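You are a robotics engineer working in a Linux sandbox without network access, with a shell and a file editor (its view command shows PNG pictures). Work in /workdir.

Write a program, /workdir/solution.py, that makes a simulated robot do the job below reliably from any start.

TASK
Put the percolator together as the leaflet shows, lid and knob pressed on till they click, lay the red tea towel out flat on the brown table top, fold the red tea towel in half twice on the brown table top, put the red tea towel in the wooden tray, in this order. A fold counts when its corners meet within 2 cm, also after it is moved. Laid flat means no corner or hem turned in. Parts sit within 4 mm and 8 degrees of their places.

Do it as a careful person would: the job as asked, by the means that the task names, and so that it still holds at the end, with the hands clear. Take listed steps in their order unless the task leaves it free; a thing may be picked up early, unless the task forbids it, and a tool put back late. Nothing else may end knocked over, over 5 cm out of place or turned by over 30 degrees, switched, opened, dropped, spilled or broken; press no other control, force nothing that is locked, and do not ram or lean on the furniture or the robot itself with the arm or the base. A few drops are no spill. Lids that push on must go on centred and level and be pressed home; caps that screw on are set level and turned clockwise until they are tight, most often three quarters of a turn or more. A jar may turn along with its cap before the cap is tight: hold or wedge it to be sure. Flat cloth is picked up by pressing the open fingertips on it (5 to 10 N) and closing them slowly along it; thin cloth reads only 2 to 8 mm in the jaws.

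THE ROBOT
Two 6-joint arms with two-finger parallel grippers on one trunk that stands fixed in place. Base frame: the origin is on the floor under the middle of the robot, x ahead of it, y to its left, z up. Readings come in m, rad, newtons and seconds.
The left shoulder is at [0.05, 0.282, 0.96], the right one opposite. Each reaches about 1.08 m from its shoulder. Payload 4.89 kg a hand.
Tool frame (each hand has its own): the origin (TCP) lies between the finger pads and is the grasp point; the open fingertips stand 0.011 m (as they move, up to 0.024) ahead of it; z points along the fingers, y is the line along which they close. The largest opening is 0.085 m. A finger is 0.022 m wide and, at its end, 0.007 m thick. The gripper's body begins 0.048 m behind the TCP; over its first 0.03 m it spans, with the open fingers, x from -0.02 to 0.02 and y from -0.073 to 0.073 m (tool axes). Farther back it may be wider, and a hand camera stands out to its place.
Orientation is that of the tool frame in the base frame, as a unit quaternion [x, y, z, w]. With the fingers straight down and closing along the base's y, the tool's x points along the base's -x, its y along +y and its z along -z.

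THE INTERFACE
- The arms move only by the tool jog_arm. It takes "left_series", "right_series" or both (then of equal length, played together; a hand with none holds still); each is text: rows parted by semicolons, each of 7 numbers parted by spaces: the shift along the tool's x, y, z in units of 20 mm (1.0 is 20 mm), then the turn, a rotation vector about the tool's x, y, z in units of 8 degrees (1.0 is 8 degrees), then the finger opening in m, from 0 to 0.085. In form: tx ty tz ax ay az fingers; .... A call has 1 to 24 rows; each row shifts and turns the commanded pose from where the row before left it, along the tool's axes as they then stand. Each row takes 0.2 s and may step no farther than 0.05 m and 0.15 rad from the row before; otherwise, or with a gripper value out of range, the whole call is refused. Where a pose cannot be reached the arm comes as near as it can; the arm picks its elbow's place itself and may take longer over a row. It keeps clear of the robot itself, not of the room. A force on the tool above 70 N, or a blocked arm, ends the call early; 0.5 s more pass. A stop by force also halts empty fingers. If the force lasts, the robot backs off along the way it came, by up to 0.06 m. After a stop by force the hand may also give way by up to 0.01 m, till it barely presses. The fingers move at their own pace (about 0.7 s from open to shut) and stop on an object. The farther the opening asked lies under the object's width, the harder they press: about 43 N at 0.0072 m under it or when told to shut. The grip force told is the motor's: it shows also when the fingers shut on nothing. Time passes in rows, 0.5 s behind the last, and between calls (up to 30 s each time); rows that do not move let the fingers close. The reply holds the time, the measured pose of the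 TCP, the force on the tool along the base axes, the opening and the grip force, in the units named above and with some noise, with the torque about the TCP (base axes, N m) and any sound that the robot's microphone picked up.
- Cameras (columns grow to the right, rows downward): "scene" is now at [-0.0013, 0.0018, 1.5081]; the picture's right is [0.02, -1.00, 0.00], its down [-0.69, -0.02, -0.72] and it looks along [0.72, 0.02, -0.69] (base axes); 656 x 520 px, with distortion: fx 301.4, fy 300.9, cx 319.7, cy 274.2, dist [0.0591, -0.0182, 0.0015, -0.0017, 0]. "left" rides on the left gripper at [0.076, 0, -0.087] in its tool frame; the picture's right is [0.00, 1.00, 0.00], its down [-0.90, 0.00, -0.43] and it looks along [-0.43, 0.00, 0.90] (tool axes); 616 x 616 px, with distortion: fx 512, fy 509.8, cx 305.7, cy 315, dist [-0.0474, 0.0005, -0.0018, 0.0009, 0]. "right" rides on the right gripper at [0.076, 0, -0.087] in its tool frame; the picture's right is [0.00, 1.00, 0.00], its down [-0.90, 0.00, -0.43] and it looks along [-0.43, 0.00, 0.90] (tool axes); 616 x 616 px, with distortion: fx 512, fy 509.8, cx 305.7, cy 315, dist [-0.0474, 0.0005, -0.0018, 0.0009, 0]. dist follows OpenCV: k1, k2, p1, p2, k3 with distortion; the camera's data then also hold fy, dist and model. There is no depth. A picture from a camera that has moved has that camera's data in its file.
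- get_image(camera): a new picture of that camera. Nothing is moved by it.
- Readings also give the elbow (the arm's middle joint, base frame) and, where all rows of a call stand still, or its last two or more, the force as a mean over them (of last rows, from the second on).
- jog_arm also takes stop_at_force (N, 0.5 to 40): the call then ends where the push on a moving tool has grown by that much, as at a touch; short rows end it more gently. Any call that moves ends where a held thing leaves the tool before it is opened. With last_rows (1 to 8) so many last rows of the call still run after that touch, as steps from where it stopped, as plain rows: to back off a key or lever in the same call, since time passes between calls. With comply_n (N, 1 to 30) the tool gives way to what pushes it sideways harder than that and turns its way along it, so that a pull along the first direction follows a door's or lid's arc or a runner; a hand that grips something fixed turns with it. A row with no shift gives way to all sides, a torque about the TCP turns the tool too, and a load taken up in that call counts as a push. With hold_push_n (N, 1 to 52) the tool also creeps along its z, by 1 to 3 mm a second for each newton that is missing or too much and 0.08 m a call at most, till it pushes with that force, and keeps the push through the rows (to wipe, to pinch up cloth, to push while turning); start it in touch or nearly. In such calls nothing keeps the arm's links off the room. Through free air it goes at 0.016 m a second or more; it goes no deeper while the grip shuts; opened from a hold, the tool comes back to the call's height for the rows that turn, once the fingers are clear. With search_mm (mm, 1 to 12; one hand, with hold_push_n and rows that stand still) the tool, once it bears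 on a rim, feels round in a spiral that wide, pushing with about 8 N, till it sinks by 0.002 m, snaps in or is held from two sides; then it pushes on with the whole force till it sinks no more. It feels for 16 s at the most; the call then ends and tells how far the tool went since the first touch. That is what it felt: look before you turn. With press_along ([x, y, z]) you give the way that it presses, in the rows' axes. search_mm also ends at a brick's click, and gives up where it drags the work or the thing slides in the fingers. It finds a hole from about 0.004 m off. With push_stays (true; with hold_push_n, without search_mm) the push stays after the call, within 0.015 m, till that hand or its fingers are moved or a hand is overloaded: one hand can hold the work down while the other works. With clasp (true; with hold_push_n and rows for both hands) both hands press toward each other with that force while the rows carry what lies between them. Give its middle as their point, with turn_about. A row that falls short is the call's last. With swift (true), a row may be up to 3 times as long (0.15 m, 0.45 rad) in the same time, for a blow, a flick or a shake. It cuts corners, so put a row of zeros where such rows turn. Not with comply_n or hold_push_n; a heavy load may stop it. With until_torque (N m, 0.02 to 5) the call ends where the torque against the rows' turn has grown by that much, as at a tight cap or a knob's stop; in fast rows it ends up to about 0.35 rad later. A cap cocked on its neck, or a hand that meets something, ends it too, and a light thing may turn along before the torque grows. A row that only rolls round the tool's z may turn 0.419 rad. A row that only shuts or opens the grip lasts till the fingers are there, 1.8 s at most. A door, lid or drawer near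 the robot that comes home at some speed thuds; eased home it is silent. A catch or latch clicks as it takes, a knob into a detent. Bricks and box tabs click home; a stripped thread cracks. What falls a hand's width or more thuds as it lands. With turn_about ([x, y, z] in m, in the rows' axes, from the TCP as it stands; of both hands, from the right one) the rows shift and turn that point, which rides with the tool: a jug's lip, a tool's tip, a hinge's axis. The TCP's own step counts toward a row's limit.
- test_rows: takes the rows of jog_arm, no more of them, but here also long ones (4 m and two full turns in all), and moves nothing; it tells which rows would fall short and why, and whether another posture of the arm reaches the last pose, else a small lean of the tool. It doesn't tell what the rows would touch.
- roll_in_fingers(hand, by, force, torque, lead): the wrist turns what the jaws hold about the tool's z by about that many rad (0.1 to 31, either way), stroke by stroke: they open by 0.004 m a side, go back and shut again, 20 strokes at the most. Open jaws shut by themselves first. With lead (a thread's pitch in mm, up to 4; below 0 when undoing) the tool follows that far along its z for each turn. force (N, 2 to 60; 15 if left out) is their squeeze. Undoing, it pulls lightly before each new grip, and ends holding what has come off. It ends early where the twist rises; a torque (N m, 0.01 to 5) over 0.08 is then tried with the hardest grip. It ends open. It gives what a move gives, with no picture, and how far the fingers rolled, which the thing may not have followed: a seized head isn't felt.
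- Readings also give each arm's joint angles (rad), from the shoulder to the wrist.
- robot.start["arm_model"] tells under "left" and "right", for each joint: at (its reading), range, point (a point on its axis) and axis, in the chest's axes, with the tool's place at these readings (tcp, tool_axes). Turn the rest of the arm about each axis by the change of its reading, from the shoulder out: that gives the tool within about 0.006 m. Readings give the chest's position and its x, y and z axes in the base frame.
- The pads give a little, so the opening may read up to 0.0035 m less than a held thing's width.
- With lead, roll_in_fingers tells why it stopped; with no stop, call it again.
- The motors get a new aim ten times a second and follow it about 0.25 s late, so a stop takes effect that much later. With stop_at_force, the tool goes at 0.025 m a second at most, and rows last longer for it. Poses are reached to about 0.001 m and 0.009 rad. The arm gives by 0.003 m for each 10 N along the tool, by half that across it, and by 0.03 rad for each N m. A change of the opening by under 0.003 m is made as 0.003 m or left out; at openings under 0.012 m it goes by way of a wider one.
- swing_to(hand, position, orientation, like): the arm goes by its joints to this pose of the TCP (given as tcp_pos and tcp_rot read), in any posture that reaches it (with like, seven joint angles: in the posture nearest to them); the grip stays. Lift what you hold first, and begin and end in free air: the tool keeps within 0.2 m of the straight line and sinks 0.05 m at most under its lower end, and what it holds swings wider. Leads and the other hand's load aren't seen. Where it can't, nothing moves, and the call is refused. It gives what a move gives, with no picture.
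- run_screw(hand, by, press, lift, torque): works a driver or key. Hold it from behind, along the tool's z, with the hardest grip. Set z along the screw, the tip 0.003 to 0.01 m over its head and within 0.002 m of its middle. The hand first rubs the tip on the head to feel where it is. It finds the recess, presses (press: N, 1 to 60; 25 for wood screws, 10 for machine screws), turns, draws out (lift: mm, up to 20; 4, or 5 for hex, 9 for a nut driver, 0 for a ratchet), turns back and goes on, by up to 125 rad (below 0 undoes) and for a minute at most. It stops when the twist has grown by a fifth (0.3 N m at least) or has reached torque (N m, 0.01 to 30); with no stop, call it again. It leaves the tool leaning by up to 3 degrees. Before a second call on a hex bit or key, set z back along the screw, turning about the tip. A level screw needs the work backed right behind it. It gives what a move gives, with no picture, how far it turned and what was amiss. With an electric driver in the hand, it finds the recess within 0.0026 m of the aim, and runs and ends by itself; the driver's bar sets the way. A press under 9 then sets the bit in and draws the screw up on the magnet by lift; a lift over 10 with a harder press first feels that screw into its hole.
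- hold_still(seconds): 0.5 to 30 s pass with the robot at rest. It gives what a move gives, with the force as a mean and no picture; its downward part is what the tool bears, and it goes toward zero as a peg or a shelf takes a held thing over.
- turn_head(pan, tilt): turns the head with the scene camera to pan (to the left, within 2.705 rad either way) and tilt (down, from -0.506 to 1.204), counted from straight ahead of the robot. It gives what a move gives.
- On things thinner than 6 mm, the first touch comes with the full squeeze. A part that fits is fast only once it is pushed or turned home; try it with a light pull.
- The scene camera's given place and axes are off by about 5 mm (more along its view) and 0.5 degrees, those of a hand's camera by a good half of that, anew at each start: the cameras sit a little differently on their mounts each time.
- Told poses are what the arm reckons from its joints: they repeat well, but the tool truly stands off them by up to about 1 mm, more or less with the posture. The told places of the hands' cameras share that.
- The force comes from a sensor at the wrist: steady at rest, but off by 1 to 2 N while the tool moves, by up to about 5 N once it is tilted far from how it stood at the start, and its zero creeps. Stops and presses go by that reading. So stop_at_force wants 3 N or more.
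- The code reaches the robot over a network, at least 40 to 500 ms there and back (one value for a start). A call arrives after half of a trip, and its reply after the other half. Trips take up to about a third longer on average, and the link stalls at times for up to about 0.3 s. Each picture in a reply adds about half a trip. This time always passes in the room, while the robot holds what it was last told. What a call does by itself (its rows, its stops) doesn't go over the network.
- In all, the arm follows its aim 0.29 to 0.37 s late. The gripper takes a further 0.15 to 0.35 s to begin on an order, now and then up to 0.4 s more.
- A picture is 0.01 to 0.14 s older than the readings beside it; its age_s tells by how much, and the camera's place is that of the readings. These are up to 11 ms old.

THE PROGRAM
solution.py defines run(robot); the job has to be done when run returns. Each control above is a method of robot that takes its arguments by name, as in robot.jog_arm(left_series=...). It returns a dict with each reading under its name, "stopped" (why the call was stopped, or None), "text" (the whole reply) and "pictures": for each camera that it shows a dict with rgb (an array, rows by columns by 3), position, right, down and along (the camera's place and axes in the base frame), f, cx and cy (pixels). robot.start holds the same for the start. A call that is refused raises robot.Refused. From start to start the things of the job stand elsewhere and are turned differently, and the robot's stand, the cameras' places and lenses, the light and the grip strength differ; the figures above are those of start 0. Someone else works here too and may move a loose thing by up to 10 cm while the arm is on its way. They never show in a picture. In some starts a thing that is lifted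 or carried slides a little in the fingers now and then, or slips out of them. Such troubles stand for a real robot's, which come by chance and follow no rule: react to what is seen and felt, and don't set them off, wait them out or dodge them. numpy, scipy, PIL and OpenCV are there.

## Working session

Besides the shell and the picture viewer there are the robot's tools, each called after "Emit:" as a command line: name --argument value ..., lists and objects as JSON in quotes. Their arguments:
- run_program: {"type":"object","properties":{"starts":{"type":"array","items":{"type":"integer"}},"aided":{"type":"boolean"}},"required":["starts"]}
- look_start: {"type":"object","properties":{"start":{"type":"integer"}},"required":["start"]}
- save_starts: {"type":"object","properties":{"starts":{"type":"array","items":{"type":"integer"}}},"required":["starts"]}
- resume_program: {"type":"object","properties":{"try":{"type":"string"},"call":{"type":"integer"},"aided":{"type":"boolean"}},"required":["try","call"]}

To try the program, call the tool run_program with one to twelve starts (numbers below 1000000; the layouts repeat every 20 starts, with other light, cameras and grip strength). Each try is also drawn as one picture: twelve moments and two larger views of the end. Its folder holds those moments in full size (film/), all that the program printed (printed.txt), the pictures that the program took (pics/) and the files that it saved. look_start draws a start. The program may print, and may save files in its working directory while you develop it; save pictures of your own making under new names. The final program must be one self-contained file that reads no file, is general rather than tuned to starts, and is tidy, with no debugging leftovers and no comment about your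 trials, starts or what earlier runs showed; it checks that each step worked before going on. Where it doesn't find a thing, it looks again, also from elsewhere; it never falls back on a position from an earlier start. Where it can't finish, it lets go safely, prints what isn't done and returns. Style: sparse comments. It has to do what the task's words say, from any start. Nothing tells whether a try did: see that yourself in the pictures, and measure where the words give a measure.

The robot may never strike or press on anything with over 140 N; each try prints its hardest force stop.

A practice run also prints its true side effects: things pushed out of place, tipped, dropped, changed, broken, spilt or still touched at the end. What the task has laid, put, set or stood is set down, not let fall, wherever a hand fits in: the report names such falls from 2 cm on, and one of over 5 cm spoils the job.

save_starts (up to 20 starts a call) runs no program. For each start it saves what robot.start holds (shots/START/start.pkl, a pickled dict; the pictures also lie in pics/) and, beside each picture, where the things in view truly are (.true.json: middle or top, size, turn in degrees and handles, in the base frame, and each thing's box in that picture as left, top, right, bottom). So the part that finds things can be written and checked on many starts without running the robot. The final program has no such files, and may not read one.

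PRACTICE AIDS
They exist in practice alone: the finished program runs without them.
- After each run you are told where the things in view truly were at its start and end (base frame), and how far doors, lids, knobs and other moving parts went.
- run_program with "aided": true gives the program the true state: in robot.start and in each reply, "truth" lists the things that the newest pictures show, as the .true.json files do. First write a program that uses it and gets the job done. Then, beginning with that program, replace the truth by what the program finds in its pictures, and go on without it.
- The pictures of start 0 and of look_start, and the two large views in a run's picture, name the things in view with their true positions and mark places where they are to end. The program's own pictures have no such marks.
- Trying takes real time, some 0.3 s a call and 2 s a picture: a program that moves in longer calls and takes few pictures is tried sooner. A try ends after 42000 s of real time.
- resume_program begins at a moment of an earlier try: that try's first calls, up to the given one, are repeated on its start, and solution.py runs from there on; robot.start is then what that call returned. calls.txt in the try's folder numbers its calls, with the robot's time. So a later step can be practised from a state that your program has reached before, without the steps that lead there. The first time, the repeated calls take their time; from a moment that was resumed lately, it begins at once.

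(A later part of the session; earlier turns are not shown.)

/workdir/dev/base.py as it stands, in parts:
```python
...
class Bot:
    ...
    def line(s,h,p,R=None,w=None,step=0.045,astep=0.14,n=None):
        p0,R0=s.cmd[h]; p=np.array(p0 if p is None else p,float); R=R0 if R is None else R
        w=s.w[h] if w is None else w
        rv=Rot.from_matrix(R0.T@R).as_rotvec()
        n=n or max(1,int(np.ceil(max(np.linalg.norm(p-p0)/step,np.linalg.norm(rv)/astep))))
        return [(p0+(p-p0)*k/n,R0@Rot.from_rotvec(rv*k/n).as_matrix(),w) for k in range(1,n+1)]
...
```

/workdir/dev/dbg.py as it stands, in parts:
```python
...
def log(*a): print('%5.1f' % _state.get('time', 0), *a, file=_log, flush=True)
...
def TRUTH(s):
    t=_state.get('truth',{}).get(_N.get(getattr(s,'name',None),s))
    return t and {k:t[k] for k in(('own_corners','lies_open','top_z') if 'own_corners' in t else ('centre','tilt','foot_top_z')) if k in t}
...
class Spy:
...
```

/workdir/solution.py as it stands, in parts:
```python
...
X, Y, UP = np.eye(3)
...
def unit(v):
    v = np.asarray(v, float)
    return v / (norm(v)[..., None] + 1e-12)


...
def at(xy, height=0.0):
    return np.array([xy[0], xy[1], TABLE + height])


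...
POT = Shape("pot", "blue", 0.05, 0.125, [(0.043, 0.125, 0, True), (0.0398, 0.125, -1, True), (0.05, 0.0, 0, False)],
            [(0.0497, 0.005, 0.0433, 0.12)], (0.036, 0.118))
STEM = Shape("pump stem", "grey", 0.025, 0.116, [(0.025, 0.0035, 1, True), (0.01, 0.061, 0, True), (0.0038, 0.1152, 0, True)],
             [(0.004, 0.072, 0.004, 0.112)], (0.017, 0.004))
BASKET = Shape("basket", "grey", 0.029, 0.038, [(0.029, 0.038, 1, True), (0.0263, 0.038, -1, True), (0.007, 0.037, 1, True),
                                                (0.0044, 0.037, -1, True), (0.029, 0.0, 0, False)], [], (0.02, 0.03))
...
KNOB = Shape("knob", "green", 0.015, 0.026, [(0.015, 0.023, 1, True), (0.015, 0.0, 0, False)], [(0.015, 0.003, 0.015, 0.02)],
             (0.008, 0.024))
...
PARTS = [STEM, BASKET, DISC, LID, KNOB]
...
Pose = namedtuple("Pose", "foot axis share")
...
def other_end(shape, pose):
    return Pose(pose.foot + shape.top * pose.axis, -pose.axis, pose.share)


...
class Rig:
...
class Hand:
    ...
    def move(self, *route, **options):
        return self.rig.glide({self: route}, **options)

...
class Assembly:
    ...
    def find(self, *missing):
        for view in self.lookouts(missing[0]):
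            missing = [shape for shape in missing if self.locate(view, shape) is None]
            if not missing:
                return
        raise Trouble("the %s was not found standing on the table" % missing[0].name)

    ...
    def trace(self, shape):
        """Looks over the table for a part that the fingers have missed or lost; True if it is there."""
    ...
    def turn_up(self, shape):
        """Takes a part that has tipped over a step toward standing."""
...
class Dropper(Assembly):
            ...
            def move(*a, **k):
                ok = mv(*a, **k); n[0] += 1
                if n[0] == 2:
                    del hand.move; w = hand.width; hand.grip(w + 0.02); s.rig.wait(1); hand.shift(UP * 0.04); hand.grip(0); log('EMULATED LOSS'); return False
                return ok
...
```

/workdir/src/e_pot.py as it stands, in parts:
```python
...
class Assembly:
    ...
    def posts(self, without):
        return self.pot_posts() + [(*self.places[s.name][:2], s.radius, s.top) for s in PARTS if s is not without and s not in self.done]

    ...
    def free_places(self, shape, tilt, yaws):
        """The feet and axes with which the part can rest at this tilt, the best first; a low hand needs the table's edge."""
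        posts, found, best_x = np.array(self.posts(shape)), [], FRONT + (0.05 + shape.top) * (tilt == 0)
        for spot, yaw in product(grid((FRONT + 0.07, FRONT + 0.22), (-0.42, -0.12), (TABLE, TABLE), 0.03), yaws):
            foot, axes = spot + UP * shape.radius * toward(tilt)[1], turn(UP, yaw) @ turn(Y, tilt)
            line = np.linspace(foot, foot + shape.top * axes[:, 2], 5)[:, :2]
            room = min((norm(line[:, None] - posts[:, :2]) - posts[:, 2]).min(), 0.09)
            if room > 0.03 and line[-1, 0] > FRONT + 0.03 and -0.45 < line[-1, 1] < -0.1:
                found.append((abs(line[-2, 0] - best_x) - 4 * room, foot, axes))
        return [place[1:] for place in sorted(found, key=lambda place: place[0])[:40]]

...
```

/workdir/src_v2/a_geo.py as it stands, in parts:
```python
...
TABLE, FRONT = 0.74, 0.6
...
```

Emit:
run_program --starts '[232,233,234,235,236,237,238,239,246,249,243,241]' --aided true

```text
start 232: the program ran to its end; ended at 122 s after 69 calls; force stops 0; side effects: none; picture: runs/058_start232/film.png
truly, at the start (base frame, m): percolator pot middle [0.906, -0.162, 0.802], turned -8.0 degrees; pump stem middle [0.942, -0.294, 0.798], turned 150.0 degrees; grounds basket middle [0.794, -0.286, 0.759], turned 161.0 degrees; spreader disc middle [0.751, -0.18, 0.747], turned -73.0 degrees; percolator lid middle [0.683, -0.287, 0.754], turned -166.0 degrees; lid knob middle [0.848, -0.389, 0.753], turned 48.0 degrees; red tea towel middle [0.842, 0.127, 0.758], its own corners [[0.746, 0.125, 0.744], [0.837, 0.179, 0.747], [0.995, 0.202, 0.741], [0.849, 0.03, 0.742]], 30% lying open; brown table top top [0.91, 0.1, 0.74], turned -90.0 degrees; wooden tray inside top [0.938, 0.429, 0.744], turned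 -63.0 degrees
truly, at the end (base frame, m): percolator pot middle [0.906, -0.162, 0.802], turned -8.0 degrees; pump stem middle [0.903, -0.162, 0.802], turned 155.0 degrees; grounds basket middle [0.903, -0.162, 0.824], turned 166.0 degrees; spreader disc middle [0.751, -0.18, 0.747], turned -73.0 degrees; percolator lid middle [0.683, -0.287, 0.754], turned -166.0 degrees; red tea towel middle [0.842, 0.127, 0.758], its own corners [[0.746, 0.125, 0.744], [0.837, 0.179, 0.747], [0.995, 0.202, 0.741], [0.849, 0.03, 0.742]], 30% lying open; brown table top top [0.91, 0.1, 0.74], turned -90.0 degrees; wooden tray inside top [0.938, 0.429, 0.744], turned -63.0 degrees; leaflet middle [1.111, -0.32, 0.873], turned -89.0 degrees
Done.

start 233: the program ran to its end; ended at 129 s after 81 calls; force stops 0; side effects: none; picture: runs/058_start233/film.png
truly, at the start (base frame, m): percolator pot middle [0.844, -0.103, 0.802], turned -6.0 degrees; pump stem middle [0.876, 0.006, 0.798], turned 115.0 degrees; grounds basket middle [0.672, -0.21, 0.759], turned -80.0 degrees; spreader disc middle [0.84, -0.289, 0.747], turned -16.0 degrees; percolator lid middle [0.677, -0.072, 0.754], turned 78.0 degrees; lid knob middle [0.695, -0.29, 0.753], turned -128.0 degrees; red tea towel middle [0.938, 0.18, 0.758], its own corners [[0.842, 0.189, 0.741], [0.946, 0.221, 0.741], [1.087, 0.255, 0.741], [0.928, 0.081, 0.741]], 31% lying open; brown table top top [0.91, 0.2, 0.74], turned -90.0 degrees; wooden tray inside top [0.823, 0.461, 0.744], turned -115.0 degrees
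truly, at the end (base frame, m): percolator pot middle [0.844, -0.103, 0.802], turned -6.0 degrees; pump stem middle [0.842, -0.103, 0.802], turned 107.0 degrees; grounds basket middle [0.843, -0.104, 0.824], turned -59.0 degrees; spreader disc middle [0.84, -0.289, 0.747], turned -16.0 degrees; percolator lid middle [0.677, -0.072, 0.754], turned 78.0 degrees; lid knob middle [0.695, -0.29, 0.753], turned -128.0 degrees; red tea towel middle [0.938, 0.18, 0.758], its own corners [[0.842, 0.189, 0.741], [0.946, 0.221, 0.741], [1.087, 0.255, 0.741], [0.928, 0.081, 0.741]], 31% lying open; brown table top top [0.91, 0.2, 0.74], turned -90.0 degrees; wooden tray inside top [0.823, 0.461, 0.744], turned -115.0 degrees; leaflet middle [1.112, -0.25, 0.873], turned -90.0 degrees
Done.

start 234: the program ran to its end; ended at 40 s after 23 calls; force stops 0; side effects: none; picture: runs/058_start234/film.png
truly, at the start (base frame, m): percolator pot middle [0.901, -0.19, 0.802], turned -12.0 degrees; pump stem middle [0.8, -0.059, 0.798], turned 68.0 degrees; grounds basket middle [0.863, -0.368, 0.759], turned 123.0 degrees; spreader disc middle [0.701, -0.041, 0.747], turned -87.0 degrees; percolator lid middle [0.709, -0.294, 0.754], turned -127.0 degrees; lid knob middle [0.875, -0.08, 0.753], turned -176.0 degrees; red tea towel middle [0.877, 0.115, 0.761], its own corners [[0.785, 0.114, 0.741], [0.883, 0.157, 0.745], [1.016, 0.194, 0.741], [0.861, 0.042, 0.741]], 25% lying open; brown table top top [0.91, 0.15, 0.74], turned -90.0 degrees; wooden tray inside top [0.841, 0.376, 0.744], turned -98.0 degrees
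truly, at the end (base frame, m): percolator pot middle [0.901, -0.19, 0.802], turned -12.0 degrees; pump stem middle [0.829, -0.114, 0.8], turned 60.0 degrees; spreader disc middle [0.701, -0.041, 0.747], turned -87.0 degrees; lid knob middle [0.875, -0.08, 0.753], turned -176.0 degrees; red tea towel middle [0.877, 0.115, 0.761], its own corners [[0.785, 0.114, 0.741], [0.883, 0.157, 0.745], [1.016, 0.194, 0.741], [0.861, 0.042, 0.741]], 25% lying open; brown table top top [0.91, 0.15, 0.74], turned -90.0 degrees; wooden tray inside top [0.841, 0.376, 0.744], turned -98.0 degrees; leaflet middle [1.117, -0.298, 0.873], turned -91.0 degrees
Stopped Trouble('the arm does not come round')

start 235: the program ran to its end; ended at 105 s after 55 calls; force stops 0; side effects: none; picture: runs/058_start235/film.png
truly, at the start (base frame, m): percolator pot middle [0.802, -0.204, 0.802], turned 174.0 degrees; pump stem middle [0.657, 0.053, 0.798], turned -151.0 degrees; grounds basket middle [0.888, -0.45, 0.759], turned -70.0 degrees; spreader disc middle [0.685, -0.053, 0.747], turned 28.0 degrees; percolator lid middle [0.725, -0.394, 0.754], turned 33.0 degrees; lid knob middle [0.671, -0.207, 0.753], turned -172.0 degrees; red tea towel middle [0.901, 0.158, 0.759], its own corners [[0.801, 0.152, 0.741], [0.894, 0.202, 0.741], [1.053, 0.233, 0.741], [0.909, 0.085, 0.741]], 28% lying open; brown table top top [0.91, 0.1, 0.74], turned -90.0 degrees; wooden tray inside top [0.802, 0.432, 0.744], turned -86.0 degrees
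truly, at the end (base frame, m): percolator pot middle [0.802, -0.204, 0.802], turned 174.0 degrees; pump stem middle [0.805, -0.204, 0.802], turned -178.0 degrees; grounds basket middle [0.806, -0.204, 0.824], turned -53.0 degrees; spreader disc middle [0.685, -0.053, 0.747], turned 28.0 degrees; percolator lid middle [0.725, -0.394, 0.754], turned 33.0 degrees; lid knob middle [0.671, -0.207, 0.753], turned -172.0 degrees; red tea towel middle [0.901, 0.158, 0.759], its own corners [[0.801, 0.152, 0.741], [0.894, 0.202, 0.741], [1.053, 0.233, 0.741], [0.909, 0.085, 0.741]], 28% lying open; brown table top top [0.91, 0.1, 0.74], turned -90.0 degrees; wooden tray inside top [0.802, 0.432, 0.744], turned -86.0 degrees; leaflet middle [1.071, -0.315, 0.873], turned -91.0 degrees
Done.

start 236: the program ran to its end; ended at 38 s after 22 calls; force stops 0; side effects: none; picture: runs/058_start236/film.png
truly, at the start (base frame, m): percolator pot middle [0.821, -0.121, 0.802], turned -7.0 degrees; pump stem middle [0.646, -0.084, 0.798], turned -56.0 degrees; grounds basket middle [0.794, -0.273, 0.759], turned 162.0 degrees; spreader disc middle [0.901, -0.367, 0.747], turned 55.0 degrees; percolator lid middle [0.67, -0.258, 0.754], turned -27.0 degrees; lid knob middle [0.769, -0.405, 0.753], turned 76.0 degrees; red tea towel middle [0.88, 0.064, 0.756], its own corners [[0.806, 0.121, 0.741], [0.907, 0.094, 0.743], [1.058, 0.054, 0.741], [0.842, -0.041, 0.741]], 31% lying open; brown table top top [0.91, 0.1, 0.74], turned -90.0 degrees; wooden tray inside top [0.894, 0.363, 0.744], turned -64.0 degrees
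truly, at the end (base frame, m): percolator pot middle [0.821, -0.121, 0.802], turned -7.0 degrees; pump stem middle [0.645, -0.085, 0.798], turned -56.0 degrees; grounds basket middle [0.794, -0.273, 0.759], turned 162.0 degrees; spreader disc middle [0.901, -0.367, 0.747], turned 55.0 degrees; percolator lid middle [0.67, -0.258, 0.754], turned -27.0 degrees; lid knob middle [0.769, -0.405, 0.753], turned 76.0 degrees; red tea towel middle [0.88, 0.064, 0.756], its own corners [[0.806, 0.121, 0.741], [0.907, 0.094, 0.743], [1.058, 0.054, 0.741], [0.842, -0.041, 0.741]], 31% lying open; brown table top top [0.91, 0.1, 0.74], turned -90.0 degrees; wooden tray inside top [0.894, 0.363, 0.744], turned -64.0 degrees
Stopped Trouble('the arm does not come round')

start 237: the program ran to its end; ended at 116 s after 70 calls; force stops 0; side effects: none; picture: runs/058_start237/film.png
truly, at the start (base frame, m): percolator pot middle [0.894, -0.135, 0.802], turned -147.0 degrees; pump stem middle [0.918, -0.358, 0.798], turned 56.0 degrees; grounds basket middle [0.71, -0.087, 0.759], turned -144.0 degrees; spreader disc middle [0.736, -0.246, 0.747], turned -51.0 degrees; percolator lid middle [0.677, -0.37, 0.754], turned 42.0 degrees; lid knob middle [0.899, -0.291, 0.753], turned -2.0 degrees; red tea towel middle [0.909, 0.109, 0.757], its own corners [[0.831, 0.133, 0.741], [0.924, 0.156, 0.741], [1.052, 0.149, 0.741], [0.969, -0.046, 0.741]], 30% lying open; brown table top top [0.91, 0.1, 0.74], turned -90.0 degrees; wooden tray inside top [0.823, 0.402, 0.744], turned -91.0 degrees; wooden tray middle [0.823, 0.402, 0.755], turned -91.0 degrees
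truly, at the end (base frame, m): percolator pot middle [0.894, -0.135, 0.802], turned -147.0 degrees; pump stem middle [0.897, -0.133, 0.802], turned 66.0 degrees; grounds basket middle [0.898, -0.132, 0.824], turned -140.0 degrees; spreader disc middle [0.736, -0.246, 0.747], turned -51.0 degrees; percolator lid middle [0.677, -0.37, 0.754], turned 42.0 degrees; lid knob middle [0.899, -0.291, 0.753], turned -2.0 degrees; red tea towel middle [0.909, 0.109, 0.757], its own corners [[0.831, 0.133, 0.741], [0.924, 0.156, 0.741], [1.052, 0.149, 0.741], [0.969, -0.046, 0.741]], 30% lying open; brown table top top [0.91, 0.1, 0.74], turned -90.0 degrees; wooden tray inside top [0.823, 0.402, 0.744], turned -91.0 degrees; leaflet middle [1.122, -0.264, 0.873], turned -91.0 degrees; wooden tray middle [0.823, 0.402, 0.755], turned -91.0 degrees
Done.

start 238: the program ran to its end; ended at 172 s after 101 calls; force stops 0; side effects: none; picture: runs/058_start238/film.png
truly, at the start (base frame, m): percolator pot middle [0.899, -0.135, 0.802], turned 59.0 degrees; pump stem middle [0.892, -0.412, 0.798], turned -172.0 degrees; grounds basket middle [0.674, -0.03, 0.759], turned -79.0 degrees; spreader disc middle [0.752, -0.062, 0.747], turned 90.0 degrees; percolator lid middle [0.685, -0.275, 0.754], turned -60.0 degrees; lid knob middle [0.753, -0.142, 0.753], turned 94.0 degrees; red tea towel middle [0.848, 0.111, 0.759], its own corners [[0.775, 0.118, 0.741], [0.865, 0.155, 0.744], [0.99, 0.15, 0.741], [0.84, -0.001, 0.741]], 27% lying open; brown table top top [0.91, 0.1, 0.74], turned -90.0 degrees; wooden tray inside top [0.835, 0.462, 0.744], turned -103.0 degrees
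truly, at the end (base frame, m): percolator pot middle [0.899, -0.135, 0.802], turned 59.0 degrees; pump stem middle [0.899, -0.137, 0.802], turned 8.0 degrees; grounds basket middle [0.899, -0.138, 0.824], turned -153.0 degrees; spreader disc middle [0.753, -0.062, 0.747], turned 90.0 degrees; percolator lid middle [0.685, -0.275, 0.754], turned -60.0 degrees; lid knob middle [0.753, -0.142, 0.753], turned 94.0 degrees; red tea towel middle [0.848, 0.111, 0.759], its own corners [[0.775, 0.118, 0.741], [0.865, 0.155, 0.744], [0.99, 0.15, 0.741], [0.84, -0.001, 0.741]], 27% lying open; brown table top top [0.91, 0.1, 0.74], turned -90.0 degrees; wooden tray inside top [0.835, 0.462, 0.744], turned -103.0 degrees; leaflet middle [1.106, -0.295, 0.873], turned -88.0 degrees
Done.

start 239: the program ran to its end; ended at 130 s after 71 calls; force stops 0; side effects: none; picture: runs/058_start239/film.png
truly, at the start (base frame, m): percolator pot middle [0.89, -0.126, 0.802], turned -76.0 degrees; pump stem middle [0.736, -0.314, 0.798], turned -31.0 degrees; grounds basket middle [0.647, -0.228, 0.759], turned 76.0 degrees; spreader disc middle [0.738, -0.066, 0.747], turned 42.0 degrees; percolator lid middle [0.903, -0.369, 0.754], turned 58.0 degrees; lid knob middle [0.816, -0.265, 0.753], turned 61.0 degrees; red tea towel middle [0.872, 0.203, 0.757], its own corners [[0.776, 0.202, 0.741], [0.86, 0.259, 0.743], [1.03, 0.262, 0.741], [0.875, 0.087, 0.741]], 31% lying open; brown table top top [0.91, 0.15, 0.74], turned -90.0 degrees; wooden tray inside top [0.9, 0.527, 0.744], turned -69.0 degrees; wooden tray middle [0.9, 0.527, 0.755], turned -69.0 degrees
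truly, at the end (base frame, m): percolator pot middle [0.89, -0.126, 0.802], turned -76.0 degrees; pump stem middle [0.89, -0.125, 0.802], turned -12.0 degrees; grounds basket middle [0.89, -0.125, 0.824], turned 76.0 degrees; spreader disc middle [0.738, -0.066, 0.747], turned 42.0 degrees; percolator lid middle [0.903, -0.369, 0.754], turned 58.0 degrees; lid knob middle [0.816, -0.265, 0.753], turned 61.0 degrees; red tea towel middle [0.872, 0.203, 0.757], its own corners [[0.776, 0.202, 0.741], [0.86, 0.259, 0.743], [1.03, 0.262, 0.741], [0.875, 0.087, 0.741]], 31% lying open; brown table top top [0.91, 0.15, 0.74], turned -90.0 degrees; wooden tray inside top [0.9, 0.527, 0.744], turned -69.0 degrees; leaflet middle [1.095, -0.299, 0.873], turned -87.0 degrees; wooden tray middle [0.9, 0.527, 0.755], turned -69.0 degrees
Done.

start 246: the program ran to its end; ended at 37 s after 23 calls; force stops 0; side effects: none; picture: runs/058_start246/film.png
truly, at the start (base frame, m): percolator pot middle [0.79, -0.192, 0.802], turned 5.0 degrees; pump stem middle [0.778, -0.055, 0.798], turned -148.0 degrees; grounds basket middle [0.897, -0.382, 0.759], turned 63.0 degrees; spreader disc middle [0.669, -0.301, 0.747], turned -172.0 degrees; percolator lid middle [0.733, -0.409, 0.754], turned -102.0 degrees; lid knob middle [0.655, 0.018, 0.753], turned -44.0 degrees; red tea towel middle [0.869, 0.138, 0.758], its own corners [[0.775, 0.124, 0.745], [0.861, 0.192, 0.749], [1.008, 0.216, 0.741], [0.884, 0.088, 0.748]], 27% lying open; brown table top top [0.91, 0.1, 0.74], turned -90.0 degrees; wooden tray inside top [0.938, 0.494, 0.744], turned -115.0 degrees
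truly, at the end (base frame, m): percolator pot middle [0.79, -0.2, 0.802], turned 3.0 degrees; pump stem middle [0.797, -0.101, 0.8], turned -147.0 degrees; lid knob middle [0.655, 0.018, 0.753], turned -44.0 degrees; red tea towel middle [0.869, 0.138, 0.758], its own corners [[0.775, 0.124, 0.745], [0.861, 0.192, 0.749], [1.008, 0.216, 0.741], [0.884, 0.088, 0.748]], 27% lying open; brown table top top [0.91, 0.1, 0.74], turned -90.0 degrees; wooden tray inside top [0.938, 0.494, 0.744], turned -115.0 degrees; leaflet middle [1.09, -0.289, 0.873], turned -95.0 degrees
Stopped Trouble('the arm does not come round')

start 249: the program ran to its end; ended at 273 s after 138 calls; force stops 0; side effects: none; picture: runs/058_start249/film.png
truly, at the start (base frame, m): percolator pot middle [0.875, -0.143, 0.802], turned 93.0 degrees; pump stem middle [0.672, -0.382, 0.798], turned 155.0 degrees; grounds basket middle [0.832, -0.284, 0.759], turned -178.0 degrees; spreader disc middle [0.722, -0.273, 0.747], turned -79.0 degrees; percolator lid middle [0.872, -0.426, 0.754], turned -130.0 degrees; lid knob middle [0.746, -0.072, 0.753], turned 176.0 degrees; red tea towel middle [0.894, 0.124, 0.76], its own corners [[0.819, 0.128, 0.741], [0.908, 0.166, 0.742], [1.039, 0.19, 0.741], [0.897, 0.03, 0.741]], 25% lying open; brown table top top [0.91, 0.1, 0.74], turned -90.0 degrees; wooden tray inside top [0.867, 0.333, 0.744], turned -89.0 degrees
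truly, at the end (base frame, m): percolator pot middle [0.875, -0.143, 0.802], turned 93.0 degrees; pump stem middle [0.876, -0.145, 0.802], turned -173.0 degrees; grounds basket middle [0.875, -0.144, 0.824], turned -165.0 degrees; spreader disc middle [0.722, -0.273, 0.747], turned -79.0 degrees; lid knob middle [0.746, -0.072, 0.753], turned 176.0 degrees; red tea towel middle [0.894, 0.124, 0.76], its own corners [[0.819, 0.128, 0.741], [0.908, 0.166, 0.742], [1.039, 0.19, 0.741], [0.897, 0.03, 0.741]], 25% lying open; brown table top top [0.91, 0.1, 0.74], turned -90.0 degrees; wooden tray inside top [0.867, 0.333, 0.744], turned -89.0 degrees; leaflet middle [1.119, -0.299, 0.873], turned -88.0 degrees
Done.

start 243: the program ran to its end; ended at 35 s after 22 calls; force stops 0; side effects: none; picture: runs/058_start243/film.png
truly, at the start (base frame, m): percolator pot middle [0.928, -0.189, 0.802], turned -78.0 degrees; pump stem middle [0.8, -0.069, 0.798], turned -72.0 degrees; grounds basket middle [0.894, -0.329, 0.759], turned -173.0 degrees; spreader disc middle [0.698, -0.061, 0.747], turned -41.0 degrees; percolator lid middle [0.686, -0.38, 0.754], turned -41.0 degrees; lid knob middle [0.809, -0.163, 0.753], turned -136.0 degrees; red tea towel middle [0.848, 0.129, 0.758], its own corners [[0.765, 0.14, 0.741], [0.853, 0.179, 0.741], [0.994, 0.188, 0.741], [0.893, 0.044, 0.741]], 29% lying open; wooden tray inside top [0.886, 0.357, 0.744], turned -92.0 degrees; wooden tray middle [0.886, 0.357, 0.755], turned -92.0 degrees
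truly, at the end (base frame, m): percolator pot middle [0.928, -0.189, 0.802], turned -78.0 degrees; pump stem middle [0.8, -0.069, 0.798], turned -73.0 degrees; grounds basket middle [0.894, -0.329, 0.759], turned -173.0 degrees; spreader disc middle [0.698, -0.061, 0.747], turned -41.0 degrees; percolator lid middle [0.686, -0.38, 0.754], turned -41.0 degrees; lid knob middle [0.809, -0.163, 0.753], turned -136.0 degrees; red tea towel middle [0.848, 0.129, 0.758], its own corners [[0.765, 0.14, 0.741], [0.853, 0.179, 0.741], [0.994, 0.188, 0.741], [0.893, 0.044, 0.741]], 29% lying open; brown table top top [0.91, 0.1, 0.74], turned -90.0 degrees; wooden tray inside top [0.886, 0.357, 0.744], turned -92.0 degrees; wooden tray middle [0.886, 0.357, 0.755], turned -92.0 degrees; leaflet middle [1.115, -0.338, 0.873], turned -88.0 degrees
Stopped Trouble('the arm does not come round')

start 241: the program ran to its end; ended at 191 s after 107 calls; force stops 0; side effects: none; picture: runs/058_start241/film.png
truly, at the start (base frame, m): percolator pot middle [0.89, -0.154, 0.802], turned 15.0 degrees; pump stem middle [0.679, -0.368, 0.798], turned 80.0 degrees; grounds basket middle [0.731, -0.15, 0.759], turned -109.0 degrees; spreader disc middle [0.725, -0.057, 0.747], turned 97.0 degrees; percolator lid middle [0.926, -0.351, 0.754], turned 108.0 degrees; lid knob middle [0.683, -0.253, 0.753], turned 30.0 degrees; red tea towel middle [0.915, 0.123, 0.758], its own corners [[0.814, 0.126, 0.741], [0.916, 0.17, 0.741], [1.091, 0.172, 0.741], [0.908, 0.026, 0.741]], 29% lying open; brown table top top [0.91, 0.1, 0.74], turned -90.0 degrees; wooden tray inside top [0.926, 0.482, 0.744], turned -87.0 degrees
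truly, at the end (base frame, m): percolator pot middle [0.89, -0.154, 0.802], turned 15.0 degrees; pump stem middle [0.888, -0.154, 0.802], turned -15.0 degrees; grounds basket middle [0.888, -0.153, 0.824], turned -110.0 degrees; spreader disc middle [0.725, -0.057, 0.747], turned 97.0 degrees; percolator lid middle [0.926, -0.351, 0.754], turned 108.0 degrees; lid knob middle [0.683, -0.253, 0.753], turned 30.0 degrees; red tea towel middle [0.915, 0.123, 0.758], its own corners [[0.814, 0.126, 0.741], [0.916, 0.17, 0.741], [1.091, 0.172, 0.741], [0.908, 0.026, 0.741]], 29% lying open; brown table top top [0.91, 0.1, 0.74], turned -90.0 degrees; wooden tray inside top [0.926, 0.482, 0.744], turned -87.0 degrees; leaflet middle [1.115, -0.3, 0.873], turned -89.0 degrees
Done.
```

```bash
cd /workdir && cp clean_v2.py solution.py; for s in 234 236 246 243; do echo == $s; grep -v "pic\|locate" runs/058_start$s/log.txt | cut -c1-250 | tail -8; done; for s in 232 233 235 237 238 239 249 241; do echo == $s; grep "height\|swing\|LOSS\|DROPPED\|!!\|stood" runs/058_start$s/log.txt | cut -c1-170; done
```

```text
== 234
  9.9 == pump stem
 16.4 down [-0.0431  0.1974  0.2397] [-0.1 -0.1 -0.1]
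 24.3   !! 16 ['right hand out of reach, approached as far as the arm can: row 10 (row 10: the arm would meet the other arm; short by 0.01 m and 0.105 rad)']
 25.5   !! 17 ['right hand out of reach, approached as far as the arm can: row 2 (row 2: the arm would meet the other arm; short by 0.008 m and 0.087 rad)']
 26.8   !! 18 ['right hand out of reach, approached as far as the arm can: row 2 (row 2: the arm would meet the other arm; short by 0.008 m and 0.087 rad)']
 26.8 STOP Trouble('the arm does not come round')
 27.8   !! 19 ['right hand out of reach, approached as far as the arm can: row 1 (row 1: the arm would meet the other arm; short by 0.011 m and 0.0 rad)']
== 236
 11.1 == pump stem
 18.1 down [-0.0229  0.0786 -0.3178] [ 0.5 -0.1  0.5]
 25.5   !! 16 ['right hand out of reach, approached as far as the arm can: row 8 (row 8: the arm would meet the other arm; short by 0.009 m and 0.122 rad)']
 26.8   !! 17 ['right hand out of reach, approached as far as the arm can: row 2 (row 2: the arm would meet the other arm; short by 0.007 m and 0.087 rad)']
 28.0   !! 18 ['right hand out of reach, approached as far as the arm can: row 2 (row 2: the arm would meet the other arm; short by 0.007 m and 0.087 rad)']
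 28.0 STOP Trouble('the arm does not come round')
 34.1   !! 20 ["stopped in row 9 (right hand): the force on the tool changed by as much as was asked; the commanded pose now lies on the row's line, as far along as the tool go"]
== 246
 10.2 == pump stem
 16.3 down [-0.0675  0.6931 -0.3857] [0.1 0.2 0.3]
 23.3   !! 16 ['right hand out of reach, approached as far as the arm can: row 10 (row 10: the arm would meet the other arm; short by 0.009 m and 0.122 rad)']
 24.4   !! 17 ['right hand out of reach, approached as far as the arm can: row 2 (row 2: the arm would meet the other arm; short by 0.005 m and 0.07 rad)']
 25.5   !! 18 ['right hand out of reach, approached as far as the arm can: row 2 (row 2: the arm would meet the other arm; short by 0.007 m and 0.105 rad)']
 25.5 STOP Trouble('the arm does not come round')
 26.5   !! 19 ['right hand out of reach, approached as far as the arm can: row 2 (row 2: the arm would meet the other arm; short by 0.029 m and 0.0 rad)']
== 243
  9.9 == pump stem
 16.1 down [ 0.2161 -0.3741  0.0417] [-0.2 -0.9 -0.3]
 23.1   !! 16 ['right hand out of reach, approached as far as the arm can: row 8 (row 8: the arm would meet the other arm; short by 0.006 m and 0.07 rad)']
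 24.3   !! 17 ['right hand out of reach, approached as far as the arm can: row 2 (row 2: the arm would meet the other arm; short by 0.007 m and 0.087 rad)']
 25.5   !! 18 ['right hand out of reach, approached as far as the arm can: row 2 (row 2: the arm would meet the other arm; short by 0.007 m and 0.087 rad)']
 25.5 STOP Trouble('the arm does not come round')
 31.5   !! 20 ["stopped in row 9 (right hand): the force on the tool changed by as much as was asked; the commanded pose now lies on the row's line, as far along as the tool go"]
== 232
 26.4 DROPPED pump stem table {'centre': [0.93, -0.319, 0.8], 'tilt': 3, 'foot_top_z': [0.74, 0.859]}
 57.3   !! 32 ["stopped in row 2 (right hand): the force on the tool changed by as much as was asked; the commanded pose now lies on the row's line, as far along as the t
 83.4 DROPPED basket table {'centre': [0.781, -0.326, 0.759], 'tilt': 0, 'foot_top_z': [0.74, 0.778]}
118.0   !! 66 ["stopped in row 14 (right hand): the force on the tool changed by as much as was asked; the commanded pose now lies on the row's line, as far along as the 
== 233
 29.7 DROPPED pump stem table {'centre': [0.846, 0.027, 0.802], 'tilt': 9, 'foot_top_z': [0.74, 0.864]}
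 35.2   !! 21 ['right hand out of reach, approached as far as the arm can: row 15 (row 15: joint 3 at its end (1 is at the shoulder); short by 0.006 m and 0.052 rad)']
 57.6   !! 36 ["stopped in row 2 (right hand): the force on the tool changed by as much as was asked; the commanded pose now lies on the row's line, as far along as the t
 81.6 DROPPED basket table {'centre': [0.69, -0.18, 0.759], 'tilt': 0, 'foot_top_z': [0.74, 0.778]}
126.0   !! 78 ["stopped in row 14 (right hand): the force on the tool changed by as much as was asked; the commanded pose now lies on the row's line, as far along as the 
== 235
 35.5   !! 19 ["stopped in row 2 (right hand): the force on the tool changed by as much as was asked; the commanded pose now lies on the row's line, as far along as the t
 64.8 DROPPED basket table {'centre': [0.885, -0.451, 0.759], 'tilt': 0, 'foot_top_z': [0.74, 0.778]}
100.7   !! 52 ["stopped in row 14 (right hand): the force on the tool changed by as much as was asked; the commanded pose now lies on the row's line, as far along as the 
== 237
 27.1 DROPPED pump stem table {'centre': [0.95, -0.346, 0.798], 'tilt': 1, 'foot_top_z': [0.74, 0.857]}
 56.5   !! 34 ["stopped in row 2 (right hand): the force on the tool changed by as much as was asked; the commanded pose now lies on the row's line, as far along as the t
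 68.5   !! 43 ['stopped in row 4 (right hand): the held thing left the tool; the commanded pose is now the measured one']
 80.9 DROPPED basket table {'centre': [0.712, -0.091, 0.759], 'tilt': 0, 'foot_top_z': [0.74, 0.778]}
113.2   !! 67 ["stopped in row 14 (right hand): the force on the tool changed by as much as was asked; the commanded pose now lies on the row's line, as far along as the 
== 238
 32.6 DROPPED pump stem table {'centre': [0.758, -0.432, 0.755], 'tilt': 101, 'foot_top_z': [0.717, 0.793]}
 61.0 swing 0.028 0.24 True
 65.8 height 0.12370319536552209
 75.9 swing 0 0.124 True
 79.1   !! 45 ["stopped in row 12 (right hand): the force on the tool changed by as much as was asked; the commanded pose now lies on the row's line, as far along as the 
 79.1 stood [-0.2444 -0.3     0.5968] [ 0.1 -0.7 -0.1] {'centre': [0.764, -0.42, 0.799], 'tilt': 2, 'foot_top_z': [0.74, 0.858]}
112.9   !! 65 ["stopped in row 3 (right hand): the force on the tool changed by as much as was asked; the commanded pose now lies on the row's line, as far along as the t
137.2 DROPPED basket table {'centre': [0.696, -0.032, 0.759], 'tilt': 0, 'foot_top_z': [0.74, 0.778]}
168.7   !! 98 ["stopped in row 14 (right hand): the force on the tool changed by as much as was asked; the commanded pose now lies on the row's line, as far along as the 
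== 239
 29.8 DROPPED pump stem table {'centre': [0.769, -0.423, 0.795], 'tilt': 52, 'foot_top_z': [0.731, 0.858]}
 63.5   !! 35 ["stopped in row 2 (right hand): the force on the tool changed by as much as was asked; the commanded pose now lies on the row's line, as far along as the t
 91.3 DROPPED basket table {'centre': [0.682, -0.202, 0.759], 'tilt': 0, 'foot_top_z': [0.74, 0.778]}
125.8   !! 68 ["stopped in row 14 (right hand): the force on the tool changed by as much as was asked; the commanded pose now lies on the row's line, as far along as the 
== 249
 30.0 DROPPED pump stem table {'centre': [0.706, -0.414, 0.755], 'tilt': 101, 'foot_top_z': [0.714, 0.795]}
 54.9 swing 0.028 0.24 True
 60.6 height 0.12337786227776314
 75.3 EMULATED LOSS
 75.3 swing 0 0.123 False
100.0 swing 0.028 0.24 True
105.8 height 0.11902293905975954
115.6 swing 0 0.119 True
119.0   !! 60 ["stopped in row 11 (right hand): the force on the tool changed by as much as was asked; the commanded pose now lies on the row's line, as far along as the 
119.0 stood [ 0.3727 -0.1727  2.8771] [0.3 0.3 1.3] {'centre': [0.689, -0.379, 0.757], 'tilt': 98, 'foot_top_z': [0.717, 0.797]}
149.4 swing 0.028 0.24 True
155.1 height 0.1237031953655222
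166.2 swing 0 0.124 True
169.6   !! 83 ["stopped in row 10 (right hand): the force on the tool changed by as much as was asked; the commanded pose now lies on the row's line, as far along as the 
169.6 stood [ 0.0556 -0.      2.5968] [-2.3  0.6 -0.3] {'centre': [0.733, -0.42, 0.799], 'tilt': 3, 'foot_top_z': [0.74, 0.859]}
205.8   !! 102 ["stopped in row 2 (right hand): the force on the tool changed by as much as was asked; the commanded pose now lies on the row's line, as far along as the 
233.4 DROPPED basket table {'centre': [0.786, -0.287, 0.759], 'tilt': 0, 'foot_top_z': [0.74, 0.778]}
268.7   !! 135 ["stopped in row 14 (right hand): the force on the tool changed by as much as was asked; the commanded pose now lies on the row's line, as far along as the
== 241
 24.4 DROPPED pump stem table {'centre': [0.661, -0.45, 0.755], 'tilt': 101, 'foot_top_z': [0.713, 0.796]}
 47.2 swing 0.028 0.24 True
 80.3 swing 0.028 0.24 True
 85.5 height 0.12370319536552275
 95.7 swing 0 0.124 True
 98.9   !! 52 ["stopped in row 12 (right hand): the force on the tool changed by as much as was asked; the commanded pose now lies on the row's line, as far along as the 
 98.9 stood [-1.0444 -0.2    -0.6032] [-1.1 -2.  -0.7] {'centre': [0.762, -0.42, 0.799], 'tilt': 1, 'foot_top_z': [0.74, 0.857]}
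130.8   !! 71 ["stopped in row 2 (right hand): the force on the tool changed by as much as was asked; the commanded pose now lies on the row's line, as far along as the t
155.3 DROPPED basket table {'centre': [0.687, -0.135, 0.759], 'tilt': 0, 'foot_top_z': [0.74, 0.778]}
187.6   !! 104 ["stopped in row 14 (right hand): the force on the tool changed by as much as was asked; the commanded pose now lies on the row's line, as far along as the
```

```bash
cd /workdir && grep -v "locate" runs/058_start249/log.txt | cut -c1-260 | sed -n '5,60p'; echo; grep -v "locate" runs/058_start241/log.txt | cut -c1-260 | sed -n '3,32p'
```

```text
 12.9 down [-0.149  -0.3608  0.3909] [-1.   0.1  0.9]
 30.0   pic 17 right
 30.0 DROPPED pump stem table {'centre': [0.706, -0.414, 0.755], 'tilt': 101, 'foot_top_z': [0.714, 0.795]}
 35.9   pic 20 right
 35.9 fallen? [ 0.6808 -0.3616  0.7686] [ 0.4147 -0.8918 -0.1809] 0.73
 39.9   pic 22 right
 42.4   pic 24 right
 42.4 examine pump stem [ 0.6796 -0.3624  0.7691] [ 0.4367 -0.8724 -0.2196] 103 0.78 {'centre': [0.706, -0.414, 0.755], 'tilt': 101, 'foot_top_z': [0.714, 0.795]}
 42.4 right [ 0.7203 -0.4436  0.7656] [ 32.8058  16.4211   0.     -63.4095] [ 0.7135 -0.42    0.8294] [ -0. -66.   0.   0.] [ 0.73 -0.42  0.74] [ 0. -0.  1.]
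 54.9 swing 0.028 0.24 True
 58.8 down [0.6204 0.8753 0.0943] [ 3.5 -0.6 -0.3]
 60.6   pic 32 right
 60.6 across [(array([ 0.7209, -0.4427,  0.7658]), 7.5, array([ 4., -0., -1.]))] {'own_corners': [[0.819, 0.128, 0.741], [0.908, 0.166, 0.742], [1.039, 0.19, 0.741], [0.897, 0.03, 0.741]], 'lies_open': 0.25, 'top_z': 0.806} 
 60.6 height 0.12337786227776314
 75.3 EMULATED LOSS
 75.3 swing 0 0.123 False
 83.4   pic 43 right
 83.4 fallen? [ 0.7698 -0.4256  0.7685] [ 0.8488 -0.4991 -0.1745] 0.71
 87.6   pic 45 right
 90.0   pic 47 right
 90.0 examine pump stem [ 0.7702 -0.4251  0.7683] [ 0.8374 -0.4982 -0.2247] 103 0.77 {'centre': [0.82, -0.456, 0.755], 'tilt': 101, 'foot_top_z': [0.712, 0.797]}
 90.0 right [ 0.8002 -0.443   0.7769] [  1.5267   2.5661   0.     -30.7512] [ 0.7056 -0.3956  0.775 ] [ -0.   0.   0. 135.] [ 0.73   -0.42    0.7646] [-0.6964  0.6964 -0.1736]
100.0 swing 0.028 0.24 True
104.0 down [-0.5431 -0.3389 -0.8423] [ 1.  -0.5  1.4]
105.8   pic 55 right
105.8 across [(array([ 0.7997, -0.4433,  0.7762]), 7.5, array([ 1., -0.,  1.]))] {'own_corners': [[0.819, 0.128, 0.741], [0.908, 0.166, 0.742], [1.039, 0.19, 0.741], [0.897, 0.03, 0.741]], 'lies_open': 0.25, 'top_z': 0.806} 
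105.8 height 0.11902293905975954
115.6 swing 0 0.119 True
115.6   pic 59 right
115.6 upright [(array([ 0.7058, -0.3958,  0.7886]), 7.5, array([0., 0., 1.]))] {'own_corners': [[0.819, 0.128, 0.741], [0.908, 0.166, 0.742], [1.039, 0.19, 0.741], [0.897, 0.03, 0.741]], 'lies_open': 0.25, 'top_z': 0.806} 
119.0   !! 60 ["stopped in row 11 (right hand): the force on the tool changed by as much as was asked; the commanded pose now lies on the row's line, as far along as the tool g"]
119.0 stood [ 0.3727 -0.1727  2.8771] [0.3 0.3 1.3] {'centre': [0.689, -0.379, 0.757], 'tilt': 98, 'foot_top_z': [0.717, 0.797]}
130.0   pic 65 right
130.0 fallen? [ 0.7185 -0.4265  0.7686] [-0.6172  0.764  -0.1883] 0.62
133.8   pic 67 right
136.2   pic 69 right
136.2 examine pump stem [ 0.7187 -0.4253  0.7648] [-0.6385  0.7579 -0.1338] 98 0.79 {'centre': [0.683, -0.383, 0.754], 'tilt': 101, 'foot_top_z': [0.715, 0.794]}
136.2 right [ 0.6601 -0.3558  0.7677] [-24.2372 -20.4184   0.     130.1122] [ 0.7149 -0.42    0.8297] [ -0. -66.   0.   0.] [ 0.73 -0.42  0.74] [0. 0. 1.]
149.4 swing 0.028 0.24 True
153.3 down [ 0.4005  0.3512 -0.3894] [-1.9  0.9  0.4]
155.1   pic 77 right
155.1 across [(array([ 0.6604, -0.3555,  0.7673]), 7.5, array([-2.,  1.,  1.]))] {'own_corners': [[0.819, 0.128, 0.741], [0.908, 0.166, 0.742], [1.039, 0.19, 0.741], [0.897, 0.03, 0.741]], 'lies_open': 0.25, 'top_z': 0.806} 
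155.1 height 0.1237031953655222
166.2 swing 0 0.124 True
166.2   pic 82 right
166.2 upright [(array([ 0.715 , -0.4201,  0.8435]), 8.1, array([-3.,  2., -2.]))] {'own_corners': [[0.819, 0.128, 0.741], [0.908, 0.166, 0.742], [1.039, 0.19, 0.741], [0.897, 0.03, 0.741]], 'lies_open': 0.25, 'top_z': 0.806} 
169.6   !! 83 ["stopped in row 10 (right hand): the force on the tool changed by as much as was asked; the commanded pose now lies on the row's line, as far along as the tool g"]
169.6 stood [ 0.0556 -0.      2.5968] [-2.3  0.6 -0.3] {'centre': [0.733, -0.42, 0.799], 'tilt': 3, 'foot_top_z': [0.74, 0.859]}
178.1   pic 88 right
178.1 fallen? [ 0.7297 -0.4193  0.7401] [-0. -0.  1.] 0.86
181.6   pic 90 right
184.1   pic 92 right
184.1 examine pump stem [ 0.7288 -0.419   0.7441] [-0.0023 -0.0011  1.    ] 0 0.85 {'centre': [0.729, -0.42, 0.798], 'tilt': 0, 'foot_top_z': [0.74, 0.856]}
192.1 down [-0.7485 -0.5574 -0.3277] [-0.6  0.6  0.4]
197.5   pic 98 right
197.5 held [ 1.281  -0.5918  1.9414] [ 0.62    0.0322 -0.1091] 0.75

  5.3   pic 4 right
  9.0 down [ 0.7469 -0.4897  0.6333] [-1.2 -0.9  0.9]
 24.4   pic 15 right
 24.4 DROPPED pump stem table {'centre': [0.661, -0.45, 0.755], 'tilt': 101, 'foot_top_z': [0.713, 0.796]}
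 29.3   pic 18 right
 29.3 fallen? [ 0.6603 -0.3917  0.7658] [ 0.0248 -0.9773 -0.2102] 0.56
 33.1   pic 20 right
 35.1   pic 22 right
 35.1 examine pump stem [ 0.659  -0.392   0.7655] [ 0.0536 -0.9776 -0.2038] 102 0.73 {'centre': [0.661, -0.45, 0.755], 'tilt': 101, 'foot_top_z': [0.713, 0.796]}
 35.1 right [ 0.6639 -0.4828  0.7657] [ 35.7035   1.9578   0.     -86.8614] [ 0.7412 -0.42    0.8289] [ -0. -66.   0.   0.] [ 0.76 -0.42  0.74] [ 0. -0.  1.]
 47.2 swing 0.028 0.24 True
 50.8 down [ 0.6552 -0.4093 -0.0103] [-0.6 -0.1 -0.2]
 61.9   pic 34 right
 61.9 fallen? [ 0.7255 -0.4907  0.7682] [-0.6922 -0.6848 -0.228 ] 0.7
 65.8   pic 36 right
 67.8   pic 38 right
 67.8 examine pump stem [ 0.7259 -0.4918  0.7647] [-0.7248 -0.6731 -0.1471] 98 0.77 {'centre': [0.685, -0.532, 0.755], 'tilt': 101, 'foot_top_z': [0.71, 0.799]}
 67.8 right [ 0.6593 -0.5537  0.7664] [  22.0894  -23.7862    0.     -137.1183] [ 0.7449 -0.42    0.8297] [  0. -66.   0.   0.] [ 0.76 -0.42  0.74] [ 0. -0.  1.]
 80.3 swing 0.028 0.24 True
 83.9 down [ 0.0082  0.6537 -0.3208] [-0.3 -1.   0.6]
 85.5   pic 46 right
 85.5 across [(array([ 0.6592, -0.5532,  0.7662]), 8.2, array([-1., -1.,  0.]))] {'own_corners': [[0.814, 0.126, 0.741], [0.916, 0.17, 0.741], [1.091, 0.172, 0.741], [0.908, 0.026, 0.741]], 'lies_open': 0.29, 'top_z': 0.801} 
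 85.5 height 0.12370319536552275
 95.7 swing 0 0.124 True
 95.7   pic 51 right
 95.7 upright [(array([ 0.7451, -0.42  ,  0.844 ]), 8.2, array([-2., -2., -2.]))] {'own_corners': [[0.814, 0.126, 0.741], [0.916, 0.17, 0.741], [1.091, 0.172, 0.741], [0.908, 0.026, 0.741]], 'lies_open': 0.29, 'top_z': 0.801} 
 98.9   !! 52 ["stopped in row 12 (right hand): the force on the tool changed by as much as was asked; the commanded pose now lies on the row's line, as far along as the tool g"]
 98.9 stood [-1.0444 -0.2    -0.6032] [-1.1 -2.  -0.7] {'centre': [0.762, -0.42, 0.799], 'tilt': 1, 'foot_top_z': [0.74, 0.857]}
106.7   pic 57 right
106.7 fallen? [ 0.7604 -0.4188  0.7464] [-0.2543 -0.0143  0.967 ] 0.77
```

```bash
cd /workdir && python3 - <<'E'
p='src/e_pot.py'; s=open(p).read()
s=s.replace("posts, found, best_x = np.array(self.posts(shape)), [], FRONT + (0.05 + shape.top) * (tilt == 0)","posts, found, best = np.array(self.posts(shape)), [], (FRONT + (0.05 + shape.top) * (tilt == 0), -0.27)")
s=s.replace("found.append((abs(line[-2, 0] - best_x) - 4 * room, foot, axes))","found.append((np.abs(line[-2] - best) @ (1, 0.5) - 4 * room, foot, axes))")
open(p,'w').write(s)
E
for a in "stem 100" "basket 90" "knob 90" "basket 180" "knob 180"; do python3 t41.py $a $(seq 0 19) | grep "^\['"; done; cat dev/inv.py
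```

```text
['stem', '100'] 55 5 [39 16]
['basket', '90'] 60 0 [39 21]
['knob', '90'] 54 6 [47  7]
['basket', '180'] 59 1 [ 0 59]
['knob', '180'] 56 4 [ 0 56]

# dev only: turn a part over, then let the program right it
def run(robot):
    rig = Rig(Spy(robot)); a = Assembly(rig)
    try:
        a.find(POT, *PARTS)
        pick = int(abs(rig.right.pos[0] * 1e4) + abs(rig.right.pos[1] * 1e7)) % 4
        shape = (BASKET, KNOB)[pick % 2]
        a.trace(shape)
        a.fallen = Pose(a.places[shape.name] + UP * shape.top, unit([0.01, 0, -1]), 1); a.turn_up(shape); rig.right.move((at(rig.right.pos, 0.22),))
        a.trace(shape); log('LAID', TRUTH(shape), a.fallen)
        a.fallen = other_end(shape, a.fallen); a.turn_up(shape); rig.right.move((at(rig.right.pos, 0.22),))
        for _ in range(5):
            a.trace(shape); log('NOW', TRUTH(shape), a.fallen)
            if not a.fallen or a.fallen.axis[2] > 0.8: break
            a.turn_up(shape); rig.right.move((at(rig.right.pos, 0.22),))
        print('Done.', TRUTH(shape))
    except Cap: print('CAP')
    except Trouble as why:
        print('Stopped', repr(why)); log('STOP', repr(why))
```

```bash
cd /workdir && cat > dev/inv2.py <<'E'

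# dev only: turn a part over, then let the program right it
def run(robot):
    rig = Rig(Spy(robot)); a = Assembly(rig)
    try:
        a.find(POT, *PARTS)
        pick = int(abs(rig.right.pos[0] * 1e4) + abs(rig.right.pos[1] * 1e7)) % 3
        shape = (BASKET, KNOB, STEM)[pick]
        a.trace(shape)
        if shape is STEM:
            fp = a.free_places; a.free_places = lambda s, t, y: fp(s, t, y)[int(rig.reply['time'] * 10) % 25:] if t else []
            a.fallen = Pose(a.places[shape.name], unit([0.01, 0, 1]), 1); a.turn_up(shape); rig.right.move((at(rig.right.pos, 0.22),))
            a.free_places = fp
        else:
            a.fallen = Pose(a.places[shape.name] + UP * shape.top, unit([0.01, 0, -1]), 1); a.turn_up(shape); rig.right.move((at(rig.right.pos, 0.22),))
            a.trace(shape); log('LAID', TRUTH(shape), a.fallen)
            a.fallen = other_end(shape, a.fallen); a.turn_up(shape); rig.right.move((at(rig.right.pos, 0.22),))
        for _ in range(5):
            a.trace(shape); log('NOW', TRUTH(shape), a.fallen)
            if not a.fallen or a.fallen.axis[2] > 0.8: break
            a.turn_up(shape); rig.right.move((at(rig.right.pos, 0.22),))
        print('Done.', shape.name, TRUTH(shape))
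    except Cap: print('CAP')
    except Trouble as why:
        print('Stopped', shape.name, repr(why)); log('STOP', repr(why))
E
cat src/[a-y]_*.py dev/dbg.py dev/inv2.py > solution.py; echo "CAP=420" >> solution.py; python3 -c "import ast;ast.parse(open('solution.py').read())"
```

```text
(no output)
```

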